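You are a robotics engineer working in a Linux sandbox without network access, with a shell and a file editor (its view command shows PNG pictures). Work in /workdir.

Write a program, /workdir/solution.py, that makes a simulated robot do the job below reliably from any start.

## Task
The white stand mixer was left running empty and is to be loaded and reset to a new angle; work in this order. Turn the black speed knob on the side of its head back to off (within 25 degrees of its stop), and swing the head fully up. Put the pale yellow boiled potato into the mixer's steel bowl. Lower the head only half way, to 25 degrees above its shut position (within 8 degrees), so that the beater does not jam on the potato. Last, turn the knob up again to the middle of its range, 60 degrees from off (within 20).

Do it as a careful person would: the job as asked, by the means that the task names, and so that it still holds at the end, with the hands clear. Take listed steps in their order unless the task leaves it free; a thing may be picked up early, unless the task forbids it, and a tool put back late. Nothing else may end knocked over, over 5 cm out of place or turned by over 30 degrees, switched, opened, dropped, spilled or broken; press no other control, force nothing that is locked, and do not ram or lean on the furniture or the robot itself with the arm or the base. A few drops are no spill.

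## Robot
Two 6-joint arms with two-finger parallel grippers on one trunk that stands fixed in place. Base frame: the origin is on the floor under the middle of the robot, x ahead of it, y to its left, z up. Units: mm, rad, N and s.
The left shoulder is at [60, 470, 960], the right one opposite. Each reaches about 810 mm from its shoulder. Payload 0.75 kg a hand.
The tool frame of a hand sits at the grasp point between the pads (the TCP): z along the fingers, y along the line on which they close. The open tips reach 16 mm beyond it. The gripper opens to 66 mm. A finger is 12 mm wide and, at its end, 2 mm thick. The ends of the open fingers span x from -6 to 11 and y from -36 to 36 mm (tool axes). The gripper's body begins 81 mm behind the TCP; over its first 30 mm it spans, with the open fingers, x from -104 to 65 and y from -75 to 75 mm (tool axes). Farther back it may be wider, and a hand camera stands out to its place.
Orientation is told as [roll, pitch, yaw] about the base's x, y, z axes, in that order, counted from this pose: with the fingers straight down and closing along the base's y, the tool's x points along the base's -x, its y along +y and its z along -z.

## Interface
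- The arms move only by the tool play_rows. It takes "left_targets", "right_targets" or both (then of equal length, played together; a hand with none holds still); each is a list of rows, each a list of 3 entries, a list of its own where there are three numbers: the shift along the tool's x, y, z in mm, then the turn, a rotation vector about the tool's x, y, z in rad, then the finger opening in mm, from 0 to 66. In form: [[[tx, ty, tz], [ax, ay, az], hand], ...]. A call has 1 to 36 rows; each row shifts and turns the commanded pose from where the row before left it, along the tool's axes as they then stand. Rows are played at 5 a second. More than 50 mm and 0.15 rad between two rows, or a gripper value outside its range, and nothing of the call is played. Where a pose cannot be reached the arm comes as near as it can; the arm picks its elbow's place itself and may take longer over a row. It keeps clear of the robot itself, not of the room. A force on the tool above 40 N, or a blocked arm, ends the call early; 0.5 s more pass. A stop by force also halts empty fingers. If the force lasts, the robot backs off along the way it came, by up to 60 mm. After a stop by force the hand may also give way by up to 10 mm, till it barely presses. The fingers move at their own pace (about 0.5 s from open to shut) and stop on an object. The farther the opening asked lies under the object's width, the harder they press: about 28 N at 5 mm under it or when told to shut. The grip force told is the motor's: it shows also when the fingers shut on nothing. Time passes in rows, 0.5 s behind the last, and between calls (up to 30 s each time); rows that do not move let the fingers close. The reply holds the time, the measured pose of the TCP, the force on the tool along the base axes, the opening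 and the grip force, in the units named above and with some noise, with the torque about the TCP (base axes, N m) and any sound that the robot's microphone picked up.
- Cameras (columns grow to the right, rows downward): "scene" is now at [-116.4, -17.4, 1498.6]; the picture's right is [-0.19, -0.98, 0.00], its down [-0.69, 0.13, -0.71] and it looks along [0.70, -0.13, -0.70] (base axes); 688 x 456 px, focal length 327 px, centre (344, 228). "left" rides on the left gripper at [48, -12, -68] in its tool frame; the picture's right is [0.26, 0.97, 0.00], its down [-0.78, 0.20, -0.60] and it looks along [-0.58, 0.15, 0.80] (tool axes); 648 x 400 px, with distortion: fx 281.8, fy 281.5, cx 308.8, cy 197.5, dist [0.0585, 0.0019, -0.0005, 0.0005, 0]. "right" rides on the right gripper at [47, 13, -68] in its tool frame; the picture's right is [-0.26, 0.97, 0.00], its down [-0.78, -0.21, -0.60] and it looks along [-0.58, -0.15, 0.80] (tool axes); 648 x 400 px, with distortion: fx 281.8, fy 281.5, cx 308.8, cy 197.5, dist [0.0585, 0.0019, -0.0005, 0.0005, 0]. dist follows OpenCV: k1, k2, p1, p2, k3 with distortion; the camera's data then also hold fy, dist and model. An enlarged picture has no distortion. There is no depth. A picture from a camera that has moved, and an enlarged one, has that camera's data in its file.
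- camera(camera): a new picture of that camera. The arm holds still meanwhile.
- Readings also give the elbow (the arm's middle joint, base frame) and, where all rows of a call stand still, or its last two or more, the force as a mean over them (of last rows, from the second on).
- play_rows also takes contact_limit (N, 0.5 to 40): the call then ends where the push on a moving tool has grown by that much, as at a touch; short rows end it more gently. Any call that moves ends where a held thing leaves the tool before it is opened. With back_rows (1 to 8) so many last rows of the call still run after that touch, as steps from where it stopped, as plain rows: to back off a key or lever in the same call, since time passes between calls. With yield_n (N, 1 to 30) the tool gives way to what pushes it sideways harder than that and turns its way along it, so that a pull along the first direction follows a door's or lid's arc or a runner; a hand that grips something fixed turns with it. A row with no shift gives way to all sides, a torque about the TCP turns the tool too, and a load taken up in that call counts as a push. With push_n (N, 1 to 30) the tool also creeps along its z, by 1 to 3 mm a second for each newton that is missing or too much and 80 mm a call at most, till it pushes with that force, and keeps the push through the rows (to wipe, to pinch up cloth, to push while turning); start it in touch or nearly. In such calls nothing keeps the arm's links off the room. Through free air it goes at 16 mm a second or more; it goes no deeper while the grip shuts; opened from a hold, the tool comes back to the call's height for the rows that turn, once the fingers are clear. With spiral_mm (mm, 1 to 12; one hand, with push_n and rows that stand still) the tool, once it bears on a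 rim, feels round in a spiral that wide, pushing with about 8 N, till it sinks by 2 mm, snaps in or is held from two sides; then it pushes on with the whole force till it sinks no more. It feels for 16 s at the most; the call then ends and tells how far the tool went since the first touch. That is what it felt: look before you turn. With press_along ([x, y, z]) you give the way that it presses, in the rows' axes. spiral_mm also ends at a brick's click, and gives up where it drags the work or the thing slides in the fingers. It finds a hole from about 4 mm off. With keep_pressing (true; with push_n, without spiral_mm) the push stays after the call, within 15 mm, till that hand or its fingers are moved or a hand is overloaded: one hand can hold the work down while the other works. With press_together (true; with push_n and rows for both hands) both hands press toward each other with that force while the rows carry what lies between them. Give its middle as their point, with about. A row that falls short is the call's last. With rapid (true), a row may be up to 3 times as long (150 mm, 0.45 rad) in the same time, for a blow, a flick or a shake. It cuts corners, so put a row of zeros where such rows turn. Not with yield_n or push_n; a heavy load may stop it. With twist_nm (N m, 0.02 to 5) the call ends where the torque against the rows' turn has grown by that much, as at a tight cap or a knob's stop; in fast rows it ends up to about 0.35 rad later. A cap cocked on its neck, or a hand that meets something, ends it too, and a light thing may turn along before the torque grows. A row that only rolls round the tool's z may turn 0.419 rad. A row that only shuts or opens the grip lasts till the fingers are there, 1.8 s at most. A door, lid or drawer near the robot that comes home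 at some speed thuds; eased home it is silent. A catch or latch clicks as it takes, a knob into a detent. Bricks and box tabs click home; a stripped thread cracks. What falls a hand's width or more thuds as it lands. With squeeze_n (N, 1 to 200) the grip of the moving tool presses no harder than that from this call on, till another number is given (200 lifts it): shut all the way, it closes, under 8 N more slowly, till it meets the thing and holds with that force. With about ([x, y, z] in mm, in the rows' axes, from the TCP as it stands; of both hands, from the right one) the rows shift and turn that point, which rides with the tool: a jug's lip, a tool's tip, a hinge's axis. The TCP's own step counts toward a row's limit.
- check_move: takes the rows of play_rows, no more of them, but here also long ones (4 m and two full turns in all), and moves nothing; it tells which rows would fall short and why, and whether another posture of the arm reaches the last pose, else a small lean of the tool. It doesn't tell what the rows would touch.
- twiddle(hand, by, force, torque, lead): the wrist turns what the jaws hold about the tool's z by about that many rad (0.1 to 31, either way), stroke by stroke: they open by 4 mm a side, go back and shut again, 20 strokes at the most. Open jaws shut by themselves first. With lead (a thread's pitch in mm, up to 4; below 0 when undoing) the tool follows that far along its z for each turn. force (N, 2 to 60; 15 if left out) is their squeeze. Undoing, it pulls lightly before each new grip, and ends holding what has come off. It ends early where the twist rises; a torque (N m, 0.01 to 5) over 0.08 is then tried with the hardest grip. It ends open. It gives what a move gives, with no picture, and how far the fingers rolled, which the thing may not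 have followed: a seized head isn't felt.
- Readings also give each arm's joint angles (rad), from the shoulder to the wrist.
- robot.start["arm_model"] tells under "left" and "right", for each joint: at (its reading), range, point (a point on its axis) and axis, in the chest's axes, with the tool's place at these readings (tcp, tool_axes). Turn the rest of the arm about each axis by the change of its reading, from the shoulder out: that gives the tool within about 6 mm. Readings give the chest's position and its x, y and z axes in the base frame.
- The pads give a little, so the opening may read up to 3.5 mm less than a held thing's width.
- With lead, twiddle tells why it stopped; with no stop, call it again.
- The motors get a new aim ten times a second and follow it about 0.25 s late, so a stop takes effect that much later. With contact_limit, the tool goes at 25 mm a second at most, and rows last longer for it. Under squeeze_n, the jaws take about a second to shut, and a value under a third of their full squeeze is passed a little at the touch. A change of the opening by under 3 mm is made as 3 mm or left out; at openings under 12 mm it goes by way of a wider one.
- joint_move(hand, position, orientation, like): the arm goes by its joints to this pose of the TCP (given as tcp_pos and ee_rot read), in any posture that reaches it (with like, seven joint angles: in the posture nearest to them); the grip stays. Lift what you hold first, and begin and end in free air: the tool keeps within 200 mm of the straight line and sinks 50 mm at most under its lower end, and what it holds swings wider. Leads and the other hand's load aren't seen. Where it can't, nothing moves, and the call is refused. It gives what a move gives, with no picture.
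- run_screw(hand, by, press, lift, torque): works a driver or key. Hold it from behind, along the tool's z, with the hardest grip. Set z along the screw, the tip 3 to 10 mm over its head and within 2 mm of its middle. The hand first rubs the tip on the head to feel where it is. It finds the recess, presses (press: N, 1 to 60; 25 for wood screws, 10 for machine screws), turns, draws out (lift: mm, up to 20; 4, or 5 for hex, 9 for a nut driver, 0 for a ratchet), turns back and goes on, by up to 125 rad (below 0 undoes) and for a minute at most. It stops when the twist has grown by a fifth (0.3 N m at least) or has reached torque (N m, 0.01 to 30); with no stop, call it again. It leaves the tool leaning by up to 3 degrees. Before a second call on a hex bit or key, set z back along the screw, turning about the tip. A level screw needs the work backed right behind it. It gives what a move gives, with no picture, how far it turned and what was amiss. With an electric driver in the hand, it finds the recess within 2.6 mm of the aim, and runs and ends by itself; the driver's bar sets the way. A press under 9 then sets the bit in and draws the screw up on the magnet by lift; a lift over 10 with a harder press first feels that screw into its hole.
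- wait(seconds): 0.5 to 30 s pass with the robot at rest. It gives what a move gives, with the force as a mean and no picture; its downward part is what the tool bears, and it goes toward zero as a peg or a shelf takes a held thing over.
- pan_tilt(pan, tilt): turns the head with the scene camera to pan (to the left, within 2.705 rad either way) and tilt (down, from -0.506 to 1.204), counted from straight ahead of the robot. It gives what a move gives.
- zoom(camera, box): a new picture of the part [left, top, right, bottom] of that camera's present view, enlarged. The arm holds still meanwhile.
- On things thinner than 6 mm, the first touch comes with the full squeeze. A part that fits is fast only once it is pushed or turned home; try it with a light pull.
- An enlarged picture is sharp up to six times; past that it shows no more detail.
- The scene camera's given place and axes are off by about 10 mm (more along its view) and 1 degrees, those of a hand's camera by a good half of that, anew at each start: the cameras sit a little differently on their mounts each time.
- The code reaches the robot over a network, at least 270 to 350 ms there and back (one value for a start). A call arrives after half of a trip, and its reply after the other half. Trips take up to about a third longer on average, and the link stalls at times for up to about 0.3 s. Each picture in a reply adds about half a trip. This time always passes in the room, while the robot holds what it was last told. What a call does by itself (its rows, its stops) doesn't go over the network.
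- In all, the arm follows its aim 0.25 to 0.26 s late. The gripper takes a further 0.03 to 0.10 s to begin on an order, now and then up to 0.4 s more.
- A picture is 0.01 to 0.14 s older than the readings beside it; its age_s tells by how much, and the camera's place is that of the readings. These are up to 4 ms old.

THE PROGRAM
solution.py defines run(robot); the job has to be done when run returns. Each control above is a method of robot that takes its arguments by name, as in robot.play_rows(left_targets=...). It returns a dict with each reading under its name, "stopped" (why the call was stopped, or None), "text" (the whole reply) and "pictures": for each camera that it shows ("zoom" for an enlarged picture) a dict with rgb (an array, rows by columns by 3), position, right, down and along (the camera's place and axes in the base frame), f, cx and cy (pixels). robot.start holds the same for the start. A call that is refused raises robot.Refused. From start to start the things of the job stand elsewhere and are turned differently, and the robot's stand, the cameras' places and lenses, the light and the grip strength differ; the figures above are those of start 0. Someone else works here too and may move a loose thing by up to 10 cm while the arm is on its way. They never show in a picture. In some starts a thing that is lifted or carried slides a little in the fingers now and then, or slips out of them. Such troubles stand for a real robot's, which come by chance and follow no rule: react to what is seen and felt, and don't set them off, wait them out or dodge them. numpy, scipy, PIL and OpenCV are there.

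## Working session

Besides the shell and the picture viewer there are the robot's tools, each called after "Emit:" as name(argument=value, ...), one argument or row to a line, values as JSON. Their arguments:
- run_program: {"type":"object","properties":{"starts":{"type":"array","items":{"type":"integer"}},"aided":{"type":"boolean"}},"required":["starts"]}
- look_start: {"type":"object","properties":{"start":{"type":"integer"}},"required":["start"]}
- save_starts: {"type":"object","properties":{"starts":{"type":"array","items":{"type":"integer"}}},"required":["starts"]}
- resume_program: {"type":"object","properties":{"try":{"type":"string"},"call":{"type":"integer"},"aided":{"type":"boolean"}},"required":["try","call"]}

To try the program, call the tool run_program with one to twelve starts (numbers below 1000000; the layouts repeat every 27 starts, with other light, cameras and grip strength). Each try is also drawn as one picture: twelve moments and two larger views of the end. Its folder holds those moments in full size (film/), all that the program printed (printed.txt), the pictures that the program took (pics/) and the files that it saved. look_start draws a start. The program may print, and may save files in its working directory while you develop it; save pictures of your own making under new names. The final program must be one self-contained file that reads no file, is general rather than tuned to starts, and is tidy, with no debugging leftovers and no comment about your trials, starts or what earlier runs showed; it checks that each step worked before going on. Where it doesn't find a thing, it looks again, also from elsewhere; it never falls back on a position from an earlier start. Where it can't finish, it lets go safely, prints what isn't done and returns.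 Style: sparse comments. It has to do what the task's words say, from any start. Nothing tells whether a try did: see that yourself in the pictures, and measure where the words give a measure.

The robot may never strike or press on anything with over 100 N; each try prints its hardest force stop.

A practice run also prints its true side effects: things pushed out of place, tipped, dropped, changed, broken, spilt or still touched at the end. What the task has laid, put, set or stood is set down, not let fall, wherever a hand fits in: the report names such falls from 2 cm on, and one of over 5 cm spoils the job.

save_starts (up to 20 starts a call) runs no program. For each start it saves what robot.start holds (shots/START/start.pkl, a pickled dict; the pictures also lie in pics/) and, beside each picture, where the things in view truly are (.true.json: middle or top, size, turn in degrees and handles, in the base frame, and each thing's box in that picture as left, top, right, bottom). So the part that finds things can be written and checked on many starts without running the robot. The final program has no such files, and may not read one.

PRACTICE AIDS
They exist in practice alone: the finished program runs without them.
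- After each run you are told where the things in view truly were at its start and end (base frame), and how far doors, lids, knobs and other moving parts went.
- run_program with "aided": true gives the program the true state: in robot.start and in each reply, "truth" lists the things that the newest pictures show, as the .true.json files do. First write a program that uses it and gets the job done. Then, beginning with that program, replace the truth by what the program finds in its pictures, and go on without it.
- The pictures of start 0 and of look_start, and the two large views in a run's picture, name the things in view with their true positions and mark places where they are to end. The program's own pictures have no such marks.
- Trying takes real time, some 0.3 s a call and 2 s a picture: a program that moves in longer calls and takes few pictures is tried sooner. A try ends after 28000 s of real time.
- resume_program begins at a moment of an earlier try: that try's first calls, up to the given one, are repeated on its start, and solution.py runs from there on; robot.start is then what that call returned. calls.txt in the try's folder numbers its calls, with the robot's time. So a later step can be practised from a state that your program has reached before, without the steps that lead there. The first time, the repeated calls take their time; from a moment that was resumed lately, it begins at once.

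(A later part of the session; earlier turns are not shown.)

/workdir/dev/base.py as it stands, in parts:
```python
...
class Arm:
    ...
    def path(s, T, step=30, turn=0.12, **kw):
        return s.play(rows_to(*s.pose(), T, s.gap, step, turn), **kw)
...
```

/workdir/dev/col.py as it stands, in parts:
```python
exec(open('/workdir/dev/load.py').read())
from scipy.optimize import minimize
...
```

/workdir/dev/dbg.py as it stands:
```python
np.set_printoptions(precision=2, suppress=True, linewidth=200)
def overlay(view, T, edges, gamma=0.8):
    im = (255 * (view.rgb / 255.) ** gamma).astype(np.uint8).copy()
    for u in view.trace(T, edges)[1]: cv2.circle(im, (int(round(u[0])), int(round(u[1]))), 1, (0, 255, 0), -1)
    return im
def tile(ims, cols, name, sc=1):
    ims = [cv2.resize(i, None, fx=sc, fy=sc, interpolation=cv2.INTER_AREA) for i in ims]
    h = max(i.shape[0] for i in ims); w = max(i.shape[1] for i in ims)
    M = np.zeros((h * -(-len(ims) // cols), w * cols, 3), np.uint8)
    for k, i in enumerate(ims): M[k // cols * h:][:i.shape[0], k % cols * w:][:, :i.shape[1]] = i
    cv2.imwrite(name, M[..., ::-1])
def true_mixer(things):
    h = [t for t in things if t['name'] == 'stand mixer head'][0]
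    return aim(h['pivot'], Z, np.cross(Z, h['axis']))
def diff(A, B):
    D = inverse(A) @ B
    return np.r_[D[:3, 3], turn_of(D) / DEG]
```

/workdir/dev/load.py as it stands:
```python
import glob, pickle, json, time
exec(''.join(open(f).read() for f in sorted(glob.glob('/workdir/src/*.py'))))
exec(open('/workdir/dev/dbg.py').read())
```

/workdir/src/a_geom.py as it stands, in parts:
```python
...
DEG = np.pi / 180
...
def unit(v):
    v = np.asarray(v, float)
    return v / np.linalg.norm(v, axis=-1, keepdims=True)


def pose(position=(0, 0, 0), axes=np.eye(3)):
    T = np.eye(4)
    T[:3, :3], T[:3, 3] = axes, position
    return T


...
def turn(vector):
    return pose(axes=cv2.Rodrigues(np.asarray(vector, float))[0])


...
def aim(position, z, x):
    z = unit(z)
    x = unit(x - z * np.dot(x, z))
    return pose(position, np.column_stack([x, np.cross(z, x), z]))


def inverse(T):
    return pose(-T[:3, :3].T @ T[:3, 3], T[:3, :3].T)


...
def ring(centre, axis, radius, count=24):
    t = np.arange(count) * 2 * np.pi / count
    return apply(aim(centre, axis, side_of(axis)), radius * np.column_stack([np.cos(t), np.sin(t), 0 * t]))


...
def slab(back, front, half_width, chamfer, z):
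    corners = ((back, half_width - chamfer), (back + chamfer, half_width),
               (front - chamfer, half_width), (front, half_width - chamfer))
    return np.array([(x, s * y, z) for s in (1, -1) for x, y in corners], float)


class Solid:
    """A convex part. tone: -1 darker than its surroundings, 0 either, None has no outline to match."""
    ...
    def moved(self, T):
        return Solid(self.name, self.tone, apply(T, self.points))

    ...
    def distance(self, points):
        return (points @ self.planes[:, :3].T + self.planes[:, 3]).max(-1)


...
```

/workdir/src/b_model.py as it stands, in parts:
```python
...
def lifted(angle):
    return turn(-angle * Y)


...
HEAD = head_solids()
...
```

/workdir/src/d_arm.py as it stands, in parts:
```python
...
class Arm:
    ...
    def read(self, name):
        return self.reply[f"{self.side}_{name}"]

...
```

View /workdir/tmp/m.png

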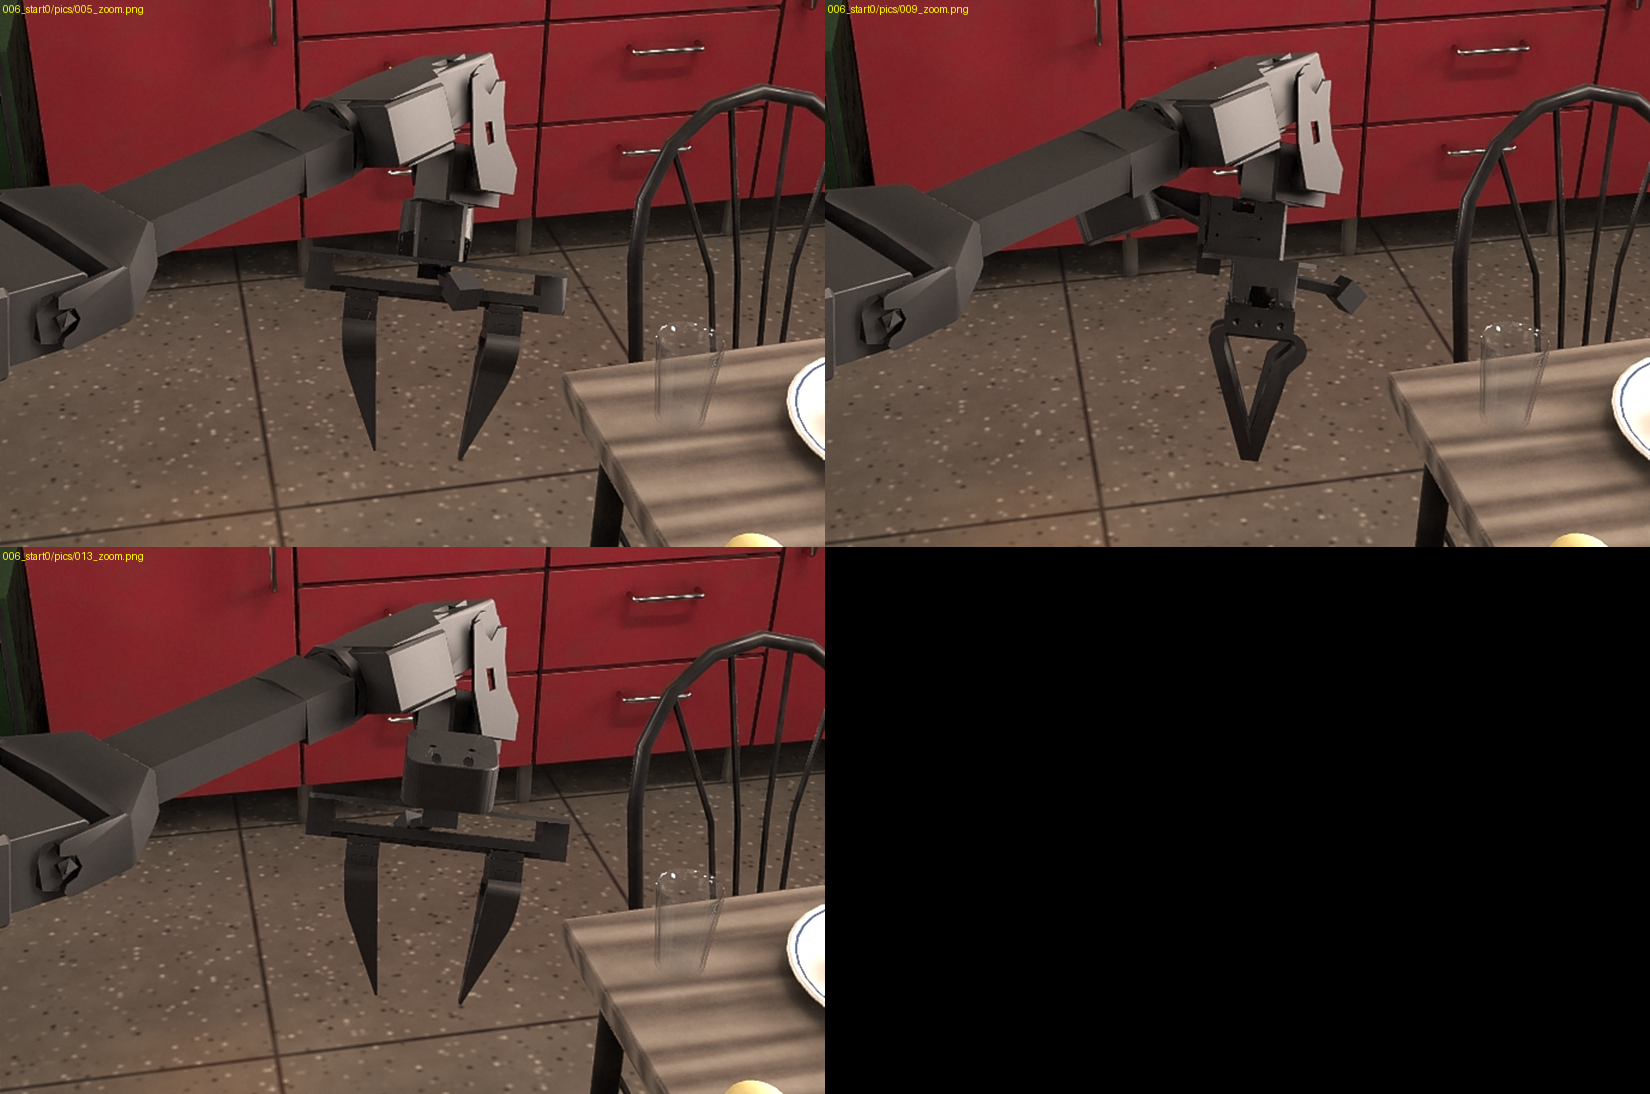

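```bash
cd /workdir; cat > dev/col2.py <<'EOF'
exec(open('/workdir/dev/load.py').read())
import os
from scipy.spatial import cKDTree
from scipy.ndimage import distance_transform_edt
from scipy.optimize import minimize
def shell(xs,ys,zs,step=8,edge=5):
    out=[]
    for st,need in ((edge,2),(step*1.5,1)):
        g=[np.linspace(a,b,max(2,int(np.ceil((b-a)/st))+1)) for a,b in (xs,ys,zs)]
        P=np.stack(np.meshgrid(*g,indexing='ij'),-1).reshape(-1,3); k=((P==P.min(0))|(P==P.max(0))).sum(1)
        out.append(P[k>=2] if need==2 else P[k==1])
    return np.vstack(out)
def line(a,b,step=7):
    n=int(np.linalg.norm(np.subtract(a,b))/step)+2; return np.linspace(a,b,n)
def hand(side='left',gap=56,e=8):
    P={'rail':shell((-20,20),(-76,76),(-100,-75),edge=e),'motor':shell((-36,17),(-21,21),(-135,-100),edge=e),'d405':apply(pose((-82,0,-122))@turn(25*DEG*Y),shell((-21,21),(-22,22),(-12,12),edge=e)),'arm':shell((-62,-36),(-15,15),(-140,-120),edge=e),
       'cam':apply(pose((53.5,-12 if side=='left' else 12,-80))@turn(-37*DEG*Y),shell((-8.5,8.5),(-9,9),(-8.5,8.5),edge=e))}
    f=[]
    for s in (1,-1):
        f+=[shell((-20,20),sorted((s*gap/2,s*(gap/2+20))),(-75,-58),edge=e)]
        for xs in ((-20,-25,-10,-1),(22,32,15,9)):
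            c=[(x,s*(gap/2+y),z) for x,y,z in zip(xs,(18,18,10,2),(-58,-48,-14,16))]
            f+=[line(a,b) for a,b in zip(c,c[1:])]
    P['fing']=np.vstack(f)
    return P
WRIST=shell((-38,16),(-31,31),(-215,-135),edge=8)
FORE=np.vstack([shell((-22,22),(-36,36),(-90,15),edge=10),shell((-22,22),(-22,22),(-200,-90),edge=20,step=20)])
PROF=np.array([(0,-180),(45,-180),(60,-174),(77,-157),(89,-130),(95,-100),(97,-70),(98,-41)],float)
def bowl_d(P):
    q=np.c_[np.hypot(P[:,0]-206,P[:,1]),P[:,2]]; a,b=PROF[:-1],PROF[1:]; t=np.clip(((q[:,None]-a)*(b-a)).sum(2)/((b-a)**2).sum(1),0,1)
    d=np.linalg.norm(q[:,None]-a-t[...,None]*(b-a),axis=2).min(1)
    out=(q[:,1]<-41)&((q[:,1]<-180)|(q[:,0]>np.interp(q[:,1],PROF[1:,1],PROF[1:,0])))
    return d,out
U=lifted(50*DEG)
BPROF=((8,-45),(46,-60),(60,-76),(60,-130),(20,-170))
BEAT=Solid('b',0,*[ring((206,0,z),Z,r,32) for r,z in BPROF]).moved(U)
OBST=[BEAT,HEAD[0].moved(U),Solid('hub',0,ring((206,0,0),Z,45),ring((206,0,-26),Z,45)).moved(U),Solid('shaft',0,ring((206,0,0),Z,8),ring((206,0,-60),Z,8)).moved(U),Solid('c',0,slab(-6,89,63,10,-192),slab(-22,77,52,10,-8))]
LO=np.array([20.,-230,-200]); ST=2.0; N=np.array([230,230,230])
if not os.path.exists('/workdir/tmp/sdf.npy'):
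    D=np.zeros((2,*N),np.float32)
    g=np.stack(np.meshgrid(np.arange(N[1]),np.arange(N[2]),indexing='ij'),-1).reshape(-1,2)
    ins=np.zeros(N,bool)
    for i in range(N[0]):
        P=LO+ST*np.c_[np.full(len(g),i),g]; d,out=bowl_d(P)
        D[0,i]=np.where(out,np.abs(d-1.5)-1.5,d).reshape(N[1:])
        D[1,i]=np.min([o.distance(P) for o in OBST],0).reshape(N[1:])
    e=distance_transform_edt(D[1]>0)*ST-1.2
    D[1]=np.where(D[1]>0,np.maximum(D[1],e),D[1])
    np.save('/workdir/tmp/sdf.npy',D)
SDF=np.load('/workdir/tmp/sdf.npy'); BOTH=SDF.min(0)
from scipy.ndimage import map_coordinates
def sd(P,G=None,order=1):
    G=BOTH if G is None else G
    c=(P-LO)/ST
    if order==0:
        i=np.clip(c+0.5,0,N-1).astype(np.int32); return G[i[...,0],i[...,1],i[...,2]]
    return map_coordinates(G,np.moveaxis(c,-1,0),order=1,mode='nearest')
HP=hand(); POT=(2,0,4)
sph=unit(np.random.default_rng(0).normal(size=(60,3)))
HPTS=np.vstack(list(HP.values()))
def shoulder(piv): return apply(inverse(aim(piv,Z,np.array([-1.,1,0]))),np.array([60,470,960.]))
PIVS=[[626,-216,992],[661,-180,992],[626,-145,992],[590,-180,992],[590,-110,992]]
def links(R,p,sh):
    """batched: wrist and forearm frames"""
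    z=R[:,:,2]; w=p-200*z; v=w-sh; d=np.linalg.norm(v,axis=1); dc=np.minimum(d,605); e1=v/d[:,None]; up=unit(Z-e1*e1[:,2:])
    a=(dc**2+305.9**2-300**2)/(2*dc); el=sh+a[:,None]*e1+np.sqrt(305.9**2-a**2)[:,None]*up
    u=unit(w-el); y=unit(np.cross(u,z))
    return np.stack([np.cross(y,z),y,z],2),np.stack([np.cross(y,u),y,u],2),w,d,np.arccos((u*z).sum(1))
def clouds(R,p,sh):
    Rw,Rf,w,d,bend=links(R,p,sh)
    f=lambda R,p,P: np.einsum('nij,kj->nki',R,P,optimize=True)+p[:,None]
    return f(R,p,HPTS),f(Rw,p,WRIST),f(Rf,w,FORE),d,bend
def clearance(R,p,sh,order=1,soft=0):
    a,b,c,d,bend=clouds(R,p,sh)
    D=sd(np.concatenate([a,b,c],1),order=order)
    m=D.min(1)
    return m,d,bend
def report(T,sh):
    R,p=T[None,:3,:3],T[None,:3,3]; a,b,c,d,bend=clouds(R,p,sh); s=''
    for n,P in list((k,apply(T,v)) for k,v in HP.items())+[('wrist',b[0]),('fore',c[0])]:
        for o,G in zip(('bowl','beat'),SDF):
            m=sd(P,G).min()
            if m<22: s+=' %s-%s %.0f'%(n,o,m)
    return s+' reach %.0f bend %.0f'%(d[0],bend[0]/DEG)
def rot(az,tilt,roll):
    """az: where the wrist lies seen from the tip (0 = nose side); roll 0 = small camera below"""
    return Rotation.from_euler('ZYZ',np.c_[az,tilt,roll]).as_matrix()@np.diag([1.,-1,-1])
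EOF
cat > dev/opt2.py <<'EOF'
exec(open('/workdir/dev/col2.py').read())
print(len(HPTS),len(WRIST),len(FORE))
rng=np.random.default_rng(0); sh=shoulder(PIVS[0]); print([shoulder(p) for p in PIVS])
def best(depth,roll,az0):
    mu=np.r_[180,0,az0,0.65]; sg=np.r_[20,20,.3,.15]
    for it in range(14):
        x=mu+sg*rng.normal(size=(70,4)); R=rot(x[:,2],x[:,3],np.full(70,roll)); c=np.c_[x[:,:2],np.full(70,depth)]; p=c-R@POT
        m,d,b=clearance(R,p,sh,0); db,out=bowl_d(c); db=np.where(out,-db,db)
        hb=bowl_d(p-88*R[:,:,2])[1]
        f=m-np.maximum(d-597,0)-np.maximum(24-db,0)-50*hb; k=np.argsort(-f)[:10]
        mu=x[k].mean(0); sg=0.5*sg+0.6*x[k].std(0)
    return f[k[0]],x[k[0]],pose(p[k[0]],R[k[0]])
for depth in (-145,-130,-115):
    for roll in range(-180,180,30):
        r=[best(depth,roll*DEG,a) for a in (-0.5,0.4)]
        f,x,T=max(r,key=lambda t:t[0])
        print(depth,roll,'%.1f'%f,x[:2].round(),(x[2:]/DEG).round(),report(T,sh),flush=True)
EOF
time python3 dev/opt2.py
```

```text
714 244 308
[array([885.3 , -84.85, -32.  ]), array([884.59, -34.65, -32.  ]), array([835.09, -34.65, -32.  ]), array([834.39, -84.85, -32.  ]), array([784.89, -35.36, -32.  ])]
-145 -180 -1.0 [188. -13.] [15. 36.]  rail-bowl -1 motor-bowl 1 d405-bowl 2 arm-bowl -1 fing-bowl 22 wrist-bowl 2 wrist-beat 5 fore-beat 15 reach 590 bend 50
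-145 -150 -1.2 [212.  12.] [-7. 41.]  rail-bowl -1 motor-bowl -1 arm-bowl 14 fing-bowl 1 wrist-bowl 0 reach 546 bend 27
-145 -120 -1.0 [153.   9.] [-6. 49.]  rail-bowl 9 motor-bowl 16 d405-bowl -1 arm-bowl -1 fing-bowl 5 wrist-bowl 0 fore-bowl 3 reach 585 bend 28
-145 -90 -0.9 [159. -23.] [-14.  46.]  rail-bowl -1 motor-bowl 8 d405-bowl -0 arm-bowl 18 cam-bowl -1 fing-bowl 3 wrist-bowl -1 fore-bowl 13 reach 585 bend 33
-145 -60 6.0 [164. -18.] [ 0. 43.]  rail-bowl 7 d405-bowl 14 cam-bowl 10 fing-bowl 6 wrist-bowl 9 wrist-beat 20 fore-bowl 17 reach 587 bend 36
-145 -30 11.6 [163.  -3.] [-5. 42.]  rail-bowl 11 d405-beat 15 fing-bowl 12 wrist-bowl 17 wrist-beat 13 reach 594 bend 41
-145 0 12.0 [160.   3.] [-4. 43.]  rail-bowl 11 d405-beat 14 fing-bowl 13 wrist-bowl 14 wrist-beat 13 reach 595 bend 40
-145 30 11.3 [169.  17.] [-10.  40.]  rail-bowl 12 d405-beat 14 cam-bowl 15 fing-bowl 12 wrist-bowl 17 wrist-beat 11 reach 595 bend 43
-145 60 6.0 [168.  25.] [-18.  43.]  rail-bowl 8 d405-bowl 10 cam-bowl 15 fing-bowl 6 wrist-bowl 9 wrist-beat 14 fore-bowl 16 reach 592 bend 40
-145 90 -0.8 [161.  17.] [ 3. 47.]  rail-bowl -1 motor-bowl 18 d405-bowl -1 arm-bowl 13 cam-bowl 12 fing-bowl 5 wrist-bowl 1 fore-bowl 8 reach 585 bend 32
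-145 120 -0.9 [187.   1.] [-3. 42.]  rail-bowl -1 motor-bowl -0 d405-bowl -1 arm-bowl -1 fing-bowl 8 wrist-bowl -1 reach 567 bend 31
-145 150 -1.1 [175. -19.] [-1. 42.]  rail-bowl -1 motor-bowl 1 d405-bowl 4 arm-bowl -1 fing-bowl 13 wrist-bowl 3 fore-bowl 19 reach 578 bend 35
-130 -180 -0.8 [200. -20.] [ 7. 33.]  rail-bowl -1 motor-bowl -1 d405-bowl 9 arm-bowl -0 fing-bowl 12 wrist-bowl 15 wrist-beat 2 fore-beat 18 reach 584 bend 50
-130 -150 -0.9 [213. -13.] [13. 32.]  rail-bowl -1 motor-bowl -0 d405-bowl 9 arm-bowl -0 fing-bowl 2 wrist-bowl 14 wrist-beat 3 fore-beat 21 reach 579 bend 51
-130 -120 -0.8 [203.  -3.] [-19.  38.]  rail-bowl -1 motor-bowl -0 d405-bowl 3 arm-bowl 0 cam-bowl 18 fing-bowl 6 wrist-bowl 8 wrist-beat 16 reach 568 bend 40
-130 -90 -0.2 [168. -19.] [ 7. 44.]  rail-bowl 0 motor-bowl 20 d405-bowl -0 arm-bowl 11 cam-bowl 11 fing-bowl 18 wrist-bowl 9 wrist-beat 10 fore-beat 21 reach 584 bend 37
-130 -60 12.5 [159.  -9.] [-4. 46.]  rail-bowl 11 d405-bowl 15 cam-bowl 18 fing-bowl 13 wrist-bowl 17 wrist-beat 15 reach 587 bend 34
-130 -30 8.9 [152.  18.] [-15.  48.]  rail-bowl 10 d405-beat 8 arm-beat 20 fing-bowl 9 wrist-bowl 13 wrist-beat 12 fore-bowl 18 reach 592 bend 34
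-130 0 4.8 [145.   5.] [-4. 48.]  rail-bowl 16 d405-beat 5 arm-beat 16 fing-bowl 8 wrist-bowl 20 wrist-beat 10 fore-beat 22 reach 597 bend 36
-130 30 8.5 [149.   5.] [-7. 51.]  rail-bowl 10 d405-beat 8 fing-bowl 9 wrist-bowl 10 fore-bowl 15 reach 585 bend 26
-130 60 12.4 [162.  19.] [-10.  45.]  rail-bowl 12 d405-bowl 15 cam-bowl 16 fing-bowl 12 wrist-bowl 18 wrist-beat 13 reach 589 bend 35
-130 90 -0.4 [156. -18.] [ 4. 44.]  rail-bowl 9 motor-bowl 18 d405-bowl -1 arm-bowl 3 fing-bowl 9 wrist-bowl 22 wrist-beat 4 fore-beat 16 reach 596 bend 42
-130 120 -1.0 [208. -10.] [-30.  46.]  rail-bowl -1 motor-bowl -1 arm-bowl 11 fing-bowl -1 wrist-bowl 12 reach 551 bend 34
-130 150 -0.8 [191. -15.] [-17.  43.]  rail-bowl -1 motor-bowl -1 arm-bowl 5 fing-bowl 15 wrist-bowl -0 reach 563 bend 32
-115 -180 -0.7 [193.  27.] [-15.  37.]  rail-bowl -0 motor-bowl 4 d405-bowl 2 arm-bowl -0 fing-bowl 14 wrist-beat 2 fore-beat 19 reach 584 bend 46
-115 -150 -0.2 [188.  33.] [-18.  40.]  rail-bowl 1 motor-bowl 3 d405-bowl 7 arm-bowl -0 fing-bowl 16 wrist-beat 7 fore-beat 22 reach 580 bend 41
-115 -120 0.4 [183.  35.] [-15.  42.]  rail-bowl -0 motor-bowl 0 d405-bowl 8 arm-bowl 0 fing-bowl 20 wrist-beat 9 reach 580 bend 38
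-115 -90 0.2 [164.  19.] [-17.  49.]  rail-bowl 7 rail-beat 18 motor-bowl 13 d405-bowl 0 arm-bowl 5 fing-bowl 19 wrist-bowl 13 wrist-beat 9 reach 580 bend 31
-115 -60 14.4 [155.  -4.] [-6. 50.]  rail-bowl 15 d405-bowl 20 fing-bowl 14 wrist-bowl 18 wrist-beat 16 reach 580 bend 27
-115 -30 1.0 [139.  20.] [-11.  57.]  rail-bowl 8 d405-beat 2 arm-beat 19 fing-bowl 3 wrist-bowl 9 fore-bowl 9 reach 584 bend 20
-115 0 -0.3 [142.  -7.] [ 5. 74.]  rail-bowl 7 motor-bowl 19 d405-beat 7 fing-bowl 9 wrist-bowl -0 fore-bowl 6 reach 558 bend 17
-115 30 -0.1 [151. -33.] [17. 53.]  rail-bowl -0 d405-beat 3 arm-beat 16 fing-bowl 9 wrist-bowl 6 wrist-beat 5 fore-bowl 9 fore-beat 16 reach 590 bend 37
-115 60 13.8 [159.  18.] [-10.  50.]  rail-bowl 14 d405-bowl 20 cam-bowl 18 fing-bowl 14 wrist-bowl 18 wrist-beat 15 reach 580 bend 28
-115 90 2.3 [157. -28.] [ 0. 45.]  rail-bowl 3 motor-bowl 11 d405-bowl 2 arm-bowl 4 fing-bowl 10 wrist-beat 3 fore-beat 16 reach 591 bend 39
-115 120 -0.5 [206. -20.] [-2. 33.]  rail-bowl -1 motor-bowl 0 arm-bowl 15 fing-bowl 8 wrist-beat 3 reach 578 bend 49
-115 150 -0.7 [187. -29.] [-12.  39.]  rail-bowl -0 motor-bowl -1 arm-bowl 4 fing-bowl 6 wrist-bowl 21 wrist-beat 8 reach 576 bend 40
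real	0m31.858s
user	0m51.660s
sys	0m6.927s
```

```bash
cd /workdir; cat > dev/plan1.py <<'EOF'
exec(open('/workdir/dev/col2.py').read())
import sys
rng=np.random.default_rng(int(sys.argv[1])); sh=shoulder(PIVS[0])
def ev(x):
    R=rot(x[:,3],x[:,4],x[:,5]); c=x[:,:3]; p=c-R@POT
    m,d,b=clearance(R,p,sh,0); m=np.minimum(m,sd(c)-24)
    return np.where(d>598,-9,m)
SC=np.r_[1,1,1,1/130,1/150,1/90]
def grow(x0,thr,iters=260):
    X_=x0[None].copy(); par=[-1]; M=ev(X_); cells={}; tries=np.zeros(1)
    prog=lambda x: np.minimum(x[:,2],5)+np.where(x[:,2]>-40,np.hypot(x[:,0]-206,x[:,1])*0.6,0)+ 0.0*x[:,4]
    for it in range(iters):
        f=prog(X_)+1.5*np.minimum(M,thr+6)-1.2*tries+rng.gumbel(size=len(X_))*4
        k=np.argsort(-f)[:25]; tries[k]+=1; k=np.repeat(k,16)
        st=unit(rng.normal(size=(len(k),6)))*rng.uniform(3,7,(len(k),1))
        x=X_[k]+st*SC; m=ev(x); new=[]
        for i in np.argsort(-m):
            if m[i]<thr: break
            key=tuple(np.floor(x[i]/SC/7).astype(int))
            if key not in cells or cells[key]<m[i]-1: cells[key]=m[i]; new.append(i)
        X_=np.vstack([X_,x[new]]); M=np.r_[M,m[new]]; par+=list(k[new]); tries=np.r_[tries,np.zeros(len(new))]
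        done=(X_[:,2]>-20)&(np.hypot(X_[:,0]-206,X_[:,1])>135)
        if done.any():
            i=np.flatnonzero(done)[0]; P=[]
            while i>=0: P.append(X_[i]); i=par[i]
            return np.array(P[::-1])
    i=prog(X_).argmax(); print(' stuck',X_[i,:3].round(),(X_[i,3:]/DEG).round(),len(X_),flush=True)
x0={0:np.r_[163,-3,-145,-5*DEG,42*DEG,-30*DEG],1:np.r_[169,17,-145,-10*DEG,40*DEG,30*DEG]}[int(sys.argv[1])%2]
for thr in (10,8,6,4):
    P=grow(x0,thr)
    if P is not None:
        print('thr',thr); np.save('/workdir/tmp/path%s.npy'%sys.argv[1],P)
        for x in P[::4]:
            R=rot(*x[3:])[0]; print(x[:3].round(),(x[3:]/DEG).round(),report(pose(x[:3]-R@POT,R),sh))
        break
EOF
export OMP_NUM_THREADS=1; (python3 dev/plan1.py 0 > tmp/p0.txt &  python3 dev/plan1.py 1 > tmp/p1.txt; wait); cat tmp/p0.txt tmp/p1.txt
```

```text
 stuck [151.  -5. -81.] [ -7.  64. -53.] 2592
 stuck [155.   2. -72.] [ -7.  67. -48.] 3712
 stuck [155. -10. -69.] [ -6.  68. -53.] 6051
 stuck [ 98. -65.   9.] [-16.  94.  -2.] 12687
 stuck [155.  20. -79.] [-8. 65. 53.] 2362
 stuck [156.  13. -72.] [-8. 68. 49.] 3512
 stuck [148.  26. -68.] [-9. 69. 55.] 5581
thr 4
[ 169.   17. -145.] [-10.  40.  30.]  rail-bowl 12 d405-beat 14 cam-bowl 15 fing-bowl 12 wrist-bowl 18 wrist-beat 10 fore-beat 22 reach 595 bend 44
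[ 165.   15. -141.] [-10.  42.  34.]  rail-bowl 11 d405-beat 13 cam-bowl 18 fing-bowl 13 wrist-bowl 18 wrist-beat 14 reach 592 bend 40
[ 165.   15. -130.] [-9. 44. 43.]  rail-bowl 11 d405-beat 11 arm-beat 21 cam-bowl 18 fing-bowl 17 wrist-bowl 20 wrist-beat 12 reach 588 bend 37
[ 162.   20. -122.] [-12.  48.  49.]  rail-bowl 14 d405-beat 13 cam-bowl 16 fing-bowl 15 wrist-bowl 18 wrist-beat 14 reach 583 bend 31
[ 161.   16. -111.] [-12.  50.  48.]  rail-bowl 11 motor-bowl 21 d405-beat 9 arm-beat 20 cam-bowl 20 fing-bowl 19 wrist-bowl 15 wrist-beat 12 reach 578 bend 27
[ 160.   20. -105.] [-13.  53.  52.]  rail-bowl 14 rail-beat 22 motor-bowl 20 d405-beat 11 arm-beat 20 cam-bowl 18 fing-bowl 17 wrist-bowl 14 wrist-beat 12 reach 574 bend 24
[163.  20. -94.] [-11.  57.  53.]  rail-bowl 12 rail-beat 15 motor-bowl 13 motor-beat 22 d405-beat 12 arm-beat 21 cam-bowl 14 fing-bowl 20 wrist-bowl 11 wrist-beat 17 reach 562 bend 16
[161.  17. -87.] [-11.  59.  52.]  rail-bowl 10 rail-beat 11 motor-bowl 12 motor-beat 20 d405-beat 11 arm-beat 21 cam-bowl 17 wrist-bowl 10 wrist-beat 13 reach 559 bend 14
[162.  16. -78.] [-6. 61. 53.]  rail-bowl 11 rail-beat 5 motor-bowl 12 motor-beat 15 d405-beat 8 arm-beat 16 cam-bowl 13 wrist-bowl 13 wrist-beat 10 reach 556 bend 11
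[168.  15. -72.] [-4. 62. 53.]  rail-bowl 6 rail-beat 4 motor-bowl 10 motor-beat 15 d405-beat 9 arm-beat 16 cam-bowl 8 wrist-bowl 8 wrist-beat 12 reach 547 bend 9
[168.  16. -70.] [-2. 64. 52.]  rail-bowl 7 rail-beat 7 motor-bowl 8 motor-beat 16 d405-beat 6 arm-beat 13 cam-bowl 6 wrist-bowl 6 wrist-beat 16 reach 545 bend 9
[169.  11. -63.] [ 2. 67. 50.]  rail-bowl 4 rail-beat 8 motor-bowl 6 motor-beat 16 d405-beat 6 arm-beat 13 cam-bowl 7 fing-beat 21 wrist-bowl 6 reach 541 bend 12
[169.  16. -57.] [-2. 69. 51.]  rail-bowl 6 rail-beat 6 motor-bowl 8 motor-beat 14 d405-beat 5 arm-beat 13 cam-bowl 5 fing-beat 17 wrist-bowl 9 reach 537 bend 7
[171.  17. -53.] [-6. 71. 50.]  rail-bowl 5 rail-beat 6 motor-bowl 7 motor-beat 15 d405-beat 6 arm-beat 17 cam-bowl 6 fing-beat 16 wrist-bowl 6 reach 532 bend 5
[172.  21. -49.] [-10.  73.  48.]  rail-bowl 6 rail-beat 9 motor-bowl 5 motor-beat 14 d405-beat 4 arm-beat 17 cam-bowl 5 fing-beat 15 wrist-bowl 5 reach 528 bend 9
[175.  18. -40.] [-10.  78.  49.]  rail-bowl 3 rail-beat 4 motor-bowl 5 motor-beat 18 d405-beat 13 cam-bowl 5 fing-beat 10 wrist-bowl 9 reach 520 bend 15
[175.  22. -34.] [-15.  78.  47.]  rail-bowl 6 rail-beat 4 motor-bowl 8 motor-beat 13 d405-beat 6 cam-bowl 6 fing-beat 7 wrist-bowl 7 reach 523 bend 17
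[174.  21. -24.] [-10.  82.  42.]  rail-bowl 6 rail-beat 9 motor-bowl 10 motor-beat 15 d405-beat 4 arm-beat 19 cam-bowl 7 fing-beat 5 wrist-bowl 8 reach 519 bend 20
[175.  20. -22.] [-7. 84. 40.]  rail-bowl 5 rail-beat 14 motor-bowl 8 motor-beat 19 d405-beat 6 arm-beat 21 cam-bowl 6 fing-beat 6 wrist-bowl 8 reach 516 bend 23
[178.  21. -14.] [-6. 87. 36.]  rail-bowl 6 rail-beat 16 motor-bowl 9 motor-beat 21 d405-beat 9 cam-bowl 6 fing-beat 7 wrist-bowl 10 reach 513 bend 27
[177.  21.  -5.] [-4. 88. 30.]  rail-bowl 10 rail-beat 13 motor-bowl 17 motor-beat 17 d405-beat 7 arm-beat 22 cam-bowl 9 fing-beat 6 wrist-bowl 9 reach 515 bend 27
[178.  28.   3.] [-7. 91. 26.]  rail-bowl 16 rail-beat 13 motor-bowl 19 motor-beat 17 d405-beat 11 cam-bowl 8 fing-beat 10 wrist-bowl 9 reach 514 bend 30
[177.  33.  10.] [-8. 92. 27.]  rail-bowl 21 rail-beat 9 motor-beat 14 d405-beat 10 cam-bowl 7 fing-beat 8 wrist-bowl 10 reach 516 bend 30
[175.  44.  13.] [-6. 92. 30.]  rail-beat 11 motor-beat 13 d405-beat 7 arm-beat 21 cam-bowl 4 fing-beat 11 wrist-bowl 11 reach 520 bend 29
[176.  54.  20.] [-4. 92. 31.]  rail-beat 13 motor-beat 15 d405-beat 8 cam-bowl 5 fing-beat 12 wrist-bowl 16 reach 523 bend 29
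[180.  62.  22.] [-2. 91. 31.]  rail-beat 17 motor-beat 20 d405-beat 13 cam-bowl 15 fing-beat 11 reach 523 bend 29
[181.  75.  24.] [ 2. 92. 33.]  rail-bowl 16 d405-beat 19 fing-beat 17 reach 530 bend 33
[174.  84.  30.] [ 3. 91. 33.]  rail-bowl 20 d405-beat 16 fing-beat 14 reach 541 bend 31
[168.  96.  29.] [ 5. 92. 26.]  d405-beat 21 fing-beat 16 reach 553 bend 33
[160. 105.  31.] [ 7. 90. 30.]  rail-bowl 20 d405-beat 17 fing-beat 21 reach 569 bend 32
[152. 115.  35.] [ 7. 94. 31.]  rail-bowl 17 d405-beat 20 reach 578 bend 34
```

```bash
cd /workdir; cat > dev/t4.py <<'EOF'
exec(open('/workdir/dev/load.py').read())
ims=[]
for s in range(40):
    d=pickle.load(open(f'/workdir/shots/{s}/start.pkl','rb')); th=json.load(open(f'/workdir/shots/{s}/pics/000_scene.true.json'))['things']
    p=[t for t in th if 'potato' in t['name']]; M=true_mixer(th)
    rgb=d['pictures']['scene']['rgb']
    if not p: print(s,'none'); continue
    p=p[0]; l,t,r,b=p['box']; u,v=(l+r)//2,(t+b)//2
    c=np.median(rgb[v-3:v+4,u-4:u+5].reshape(-1,3),0)
    print(s,M[:3,3],p['centre'],p['size'],p['yaw'],'in mixer',apply(inverse(M),p['centre']).round(),c,(c/c[0]).round(2))
    ims.append(cv2.resize(rgb[150:330,130:370],None,fx=1,fy=1))
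tile(ims,8,'tmp/m.png')
EOF
python3 dev/t4.py
```

```text
0 [ 661. -180.  992.] [687.0, 229.0, 781.0] [50.0, 57.0, 43.0] -178.0 in mixer [ 271. -308. -211.] [207. 176. 109.] [1.   0.85 0.53]
1 [ 626. -145.  992.] [647.0, 237.0, 781.0] [50.0, 57.0, 43.0] -130.0 in mixer [ 255. -285. -211.] [140. 129.  86.] [1.   0.92 0.61]
2 [ 626. -216.  992.] [580.0, 141.0, 781.0] [50.0, 57.0, 43.0] -20.0 in mixer [ 285. -220. -211.] [172. 158. 110.] [1.   0.92 0.64]
3 [ 590. -110.  992.] [611.0, 301.0, 781.0] [50.0, 57.0, 43.0] 102.0 in mixer [ 276. -305. -211.] [178. 158. 102.] [1.   0.89 0.57]
4 [ 626. -145.  992.] [690.0, 253.0, 781.0] [50.0, 57.0, 43.0] -28.0 in mixer [ 236. -327. -211.] [188. 173. 114.] [1.   0.92 0.61]
5 [ 626. -216.  992.] [713.0, 185.0, 781.0] [50.0, 57.0, 43.0] -102.0 in mixer [ 222. -345. -211.] [186. 167. 110.] [1.   0.9  0.59]
6 [ 626. -216.  992.] [682.0, 145.0, 781.0] [50.0, 57.0, 43.0] 128.0 in mixer [ 216. -295. -211.] [195. 176. 120.] [1.   0.9  0.62]
7 [ 626. -216.  992.] [686.0, 219.0, 781.0] [50.0, 57.0, 43.0] -106.0 in mixer [ 265. -350. -211.] [187. 164. 107.] [1.   0.88 0.57]
8 [ 626. -216.  992.] [654.0, 217.0, 781.0] [50.0, 57.0, 43.0] -76.0 in mixer [ 286. -326. -211.] [186. 168. 122.] [1.   0.9  0.66]
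9 [ 626. -216.  992.] [684.0, 209.0, 781.0] [50.0, 57.0, 43.0] 170.0 in mixer [ 260. -342. -211.] [210. 200. 145.] [1.   0.95 0.69]
10 [ 590. -180.  992.] [564.0, 197.0, 781.0] [50.0, 57.0, 43.0] 46.0 in mixer [ 285. -248. -211.] [193. 169. 114.] [1.   0.88 0.59]
11 [ 626. -216.  992.] [626.0, 182.0, 781.0] [50.0, 57.0, 43.0] -24.0 in mixer [ 281. -281. -211.] [181. 164. 108.] [1.   0.91 0.6 ]
12 [ 626. -216.  992.] [657.0, 183.0, 781.0] [50.0, 57.0, 43.0] -155.0 in mixer [ 260. -304. -211.] [165. 148. 101.] [1.   0.9  0.61]
13 [ 626. -216.  992.] [646.0, 221.0, 781.0] [50.0, 57.0, 43.0] 53.0 in mixer [ 295. -323. -211.] [208. 184. 126.] [1.   0.88 0.61]
14 [ 626. -145.  992.] [689.0, 279.0, 781.0] [50.0, 57.0, 43.0] -46.0 in mixer [ 255. -344. -211.] [207. 186. 120.] [1.   0.9  0.58]
15 [ 626. -145.  992.] [633.0, 279.0, 781.0] [50.0, 57.0, 43.0] 42.0 in mixer [ 295. -305. -211.] [223. 208. 148.] [1.   0.93 0.66]
16 [ 590. -180.  992.] [619.0, 236.0, 781.0] [50.0, 57.0, 43.0] -23.0 in mixer [ 274. -315. -211.] [216. 188. 120.] [1.   0.87 0.56]
17 [ 626. -216.  992.] [554.0, 130.0, 781.0] [50.0, 57.0, 43.0] -135.0 in mixer [ 296. -194. -211.] [179. 170. 116.] [1.   0.95 0.65]
18 [ 626. -216.  992.] [698.0, 183.0, 781.0] [50.0, 57.0, 43.0] 151.0 in mixer [ 231. -333. -211.] [174. 151. 100.] [1.   0.87 0.57]
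19 [ 626. -145.  992.] [637.0, 245.0, 781.0] [50.0, 57.0, 43.0] 132.0 in mixer [ 268. -284. -211.] [241. 217. 145.] [1.  0.9 0.6]
20 [ 626. -216.  992.] [665.0, 216.0, 781.0] [50.0, 57.0, 43.0] 12.0 in mixer [ 278. -333. -211.] [177. 160. 106.] [1.  0.9 0.6]
21 [ 590. -180.  992.] [593.0, 243.0, 781.0] [50.0, 57.0, 43.0] 75.0 in mixer [ 297. -301. -211.] [157. 146.  99.] [1.   0.93 0.63]
22 [ 661. -180.  992.] [679.0, 195.0, 781.0] [50.0, 57.0, 43.0] 48.0 in mixer [ 252. -278. -211.] [159. 139.  84.] [1.   0.87 0.53]
23 [ 626. -216.  992.] [649.0, 187.0, 781.0] [50.0, 57.0, 43.0] 145.0 in mixer [ 269. -301. -211.] [189. 170. 118.] [1.   0.9  0.62]
24 [ 626. -145.  992.] [660.0, 199.0, 781.0] [50.0, 57.0, 43.0] -129.0 in mixer [ 219. -267. -211.] [223. 207. 140.] [1.   0.93 0.63]
25 [ 626. -216.  992.] [669.0, 231.0, 781.0] [50.0, 57.0, 43.0] -10.0 in mixer [ 286. -346. -211.] [165. 153. 100.] [1.   0.93 0.61]
26 [ 590. -180.  992.] [597.0, 187.0, 781.0] [50.0, 57.0, 43.0] -86.0 in mixer [ 255. -264. -211.] [216. 196. 131.] [1.   0.91 0.61]
27 [ 661. -180.  992.] [687.0, 229.0, 781.0] [50.0, 57.0, 43.0] -178.0 in mixer [ 271. -308. -211.] [211. 195. 137.] [1.   0.92 0.65]
28 [ 626. -145.  992.] [647.0, 237.0, 781.0] [50.0, 57.0, 43.0] -130.0 in mixer [ 255. -285. -211.] [159. 152. 114.] [1.   0.96 0.72]
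29 [ 626. -216.  992.] [580.0, 141.0, 781.0] [50.0, 57.0, 43.0] -20.0 in mixer [ 285. -220. -211.] [170. 147.  94.] [1.   0.86 0.55]
30 [ 590. -110.  992.] [611.0, 301.0, 781.0] [50.0, 57.0, 43.0] 102.0 in mixer [ 276. -305. -211.] [254. 234. 153.] [1.   0.92 0.6 ]
31 [ 626. -145.  992.] [690.0, 253.0, 781.0] [50.0, 57.0, 43.0] -28.0 in mixer [ 236. -327. -211.] [220. 192. 128.] [1.   0.87 0.58]
32 [ 626. -216.  992.] [713.0, 185.0, 781.0] [50.0, 57.0, 43.0] -102.0 in mixer [ 222. -345. -211.] [191. 172. 110.] [1.   0.9  0.58]
33 [ 626. -216.  992.] [682.0, 145.0, 781.0] [50.0, 57.0, 43.0] 128.0 in mixer [ 216. -295. -211.] [221. 195. 129.] [1.   0.88 0.58]
34 [ 626. -216.  992.] [686.0, 219.0, 781.0] [50.0, 57.0, 43.0] -106.0 in mixer [ 265. -350. -211.] [217. 197. 131.] [1.   0.91 0.6 ]
35 [ 626. -216.  992.] [654.0, 217.0, 781.0] [50.0, 57.0, 43.0] -76.0 in mixer [ 286. -326. -211.] [198. 181. 119.] [1.   0.91 0.6 ]
36 [ 626. -216.  992.] [684.0, 209.0, 781.0] [50.0, 57.0, 43.0] 170.0 in mixer [ 260. -342. -211.] [219. 184. 115.] [1.   0.84 0.53]
37 [ 590. -180.  992.] [564.0, 197.0, 781.0] [50.0, 57.0, 43.0] 46.0 in mixer [ 285. -248. -211.] [186. 171. 119.] [1.   0.92 0.64]
38 [ 626. -216.  992.] [626.0, 182.0, 781.0] [50.0, 57.0, 43.0] -24.0 in mixer [ 281. -281. -211.] [208. 180. 118.] [1.   0.87 0.57]
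39 [ 626. -216.  992.] [657.0, 183.0, 781.0] [50.0, 57.0, 43.0] -155.0 in mixer [ 260. -304. -211.] [192. 173. 115.] [1.  0.9 0.6]
```

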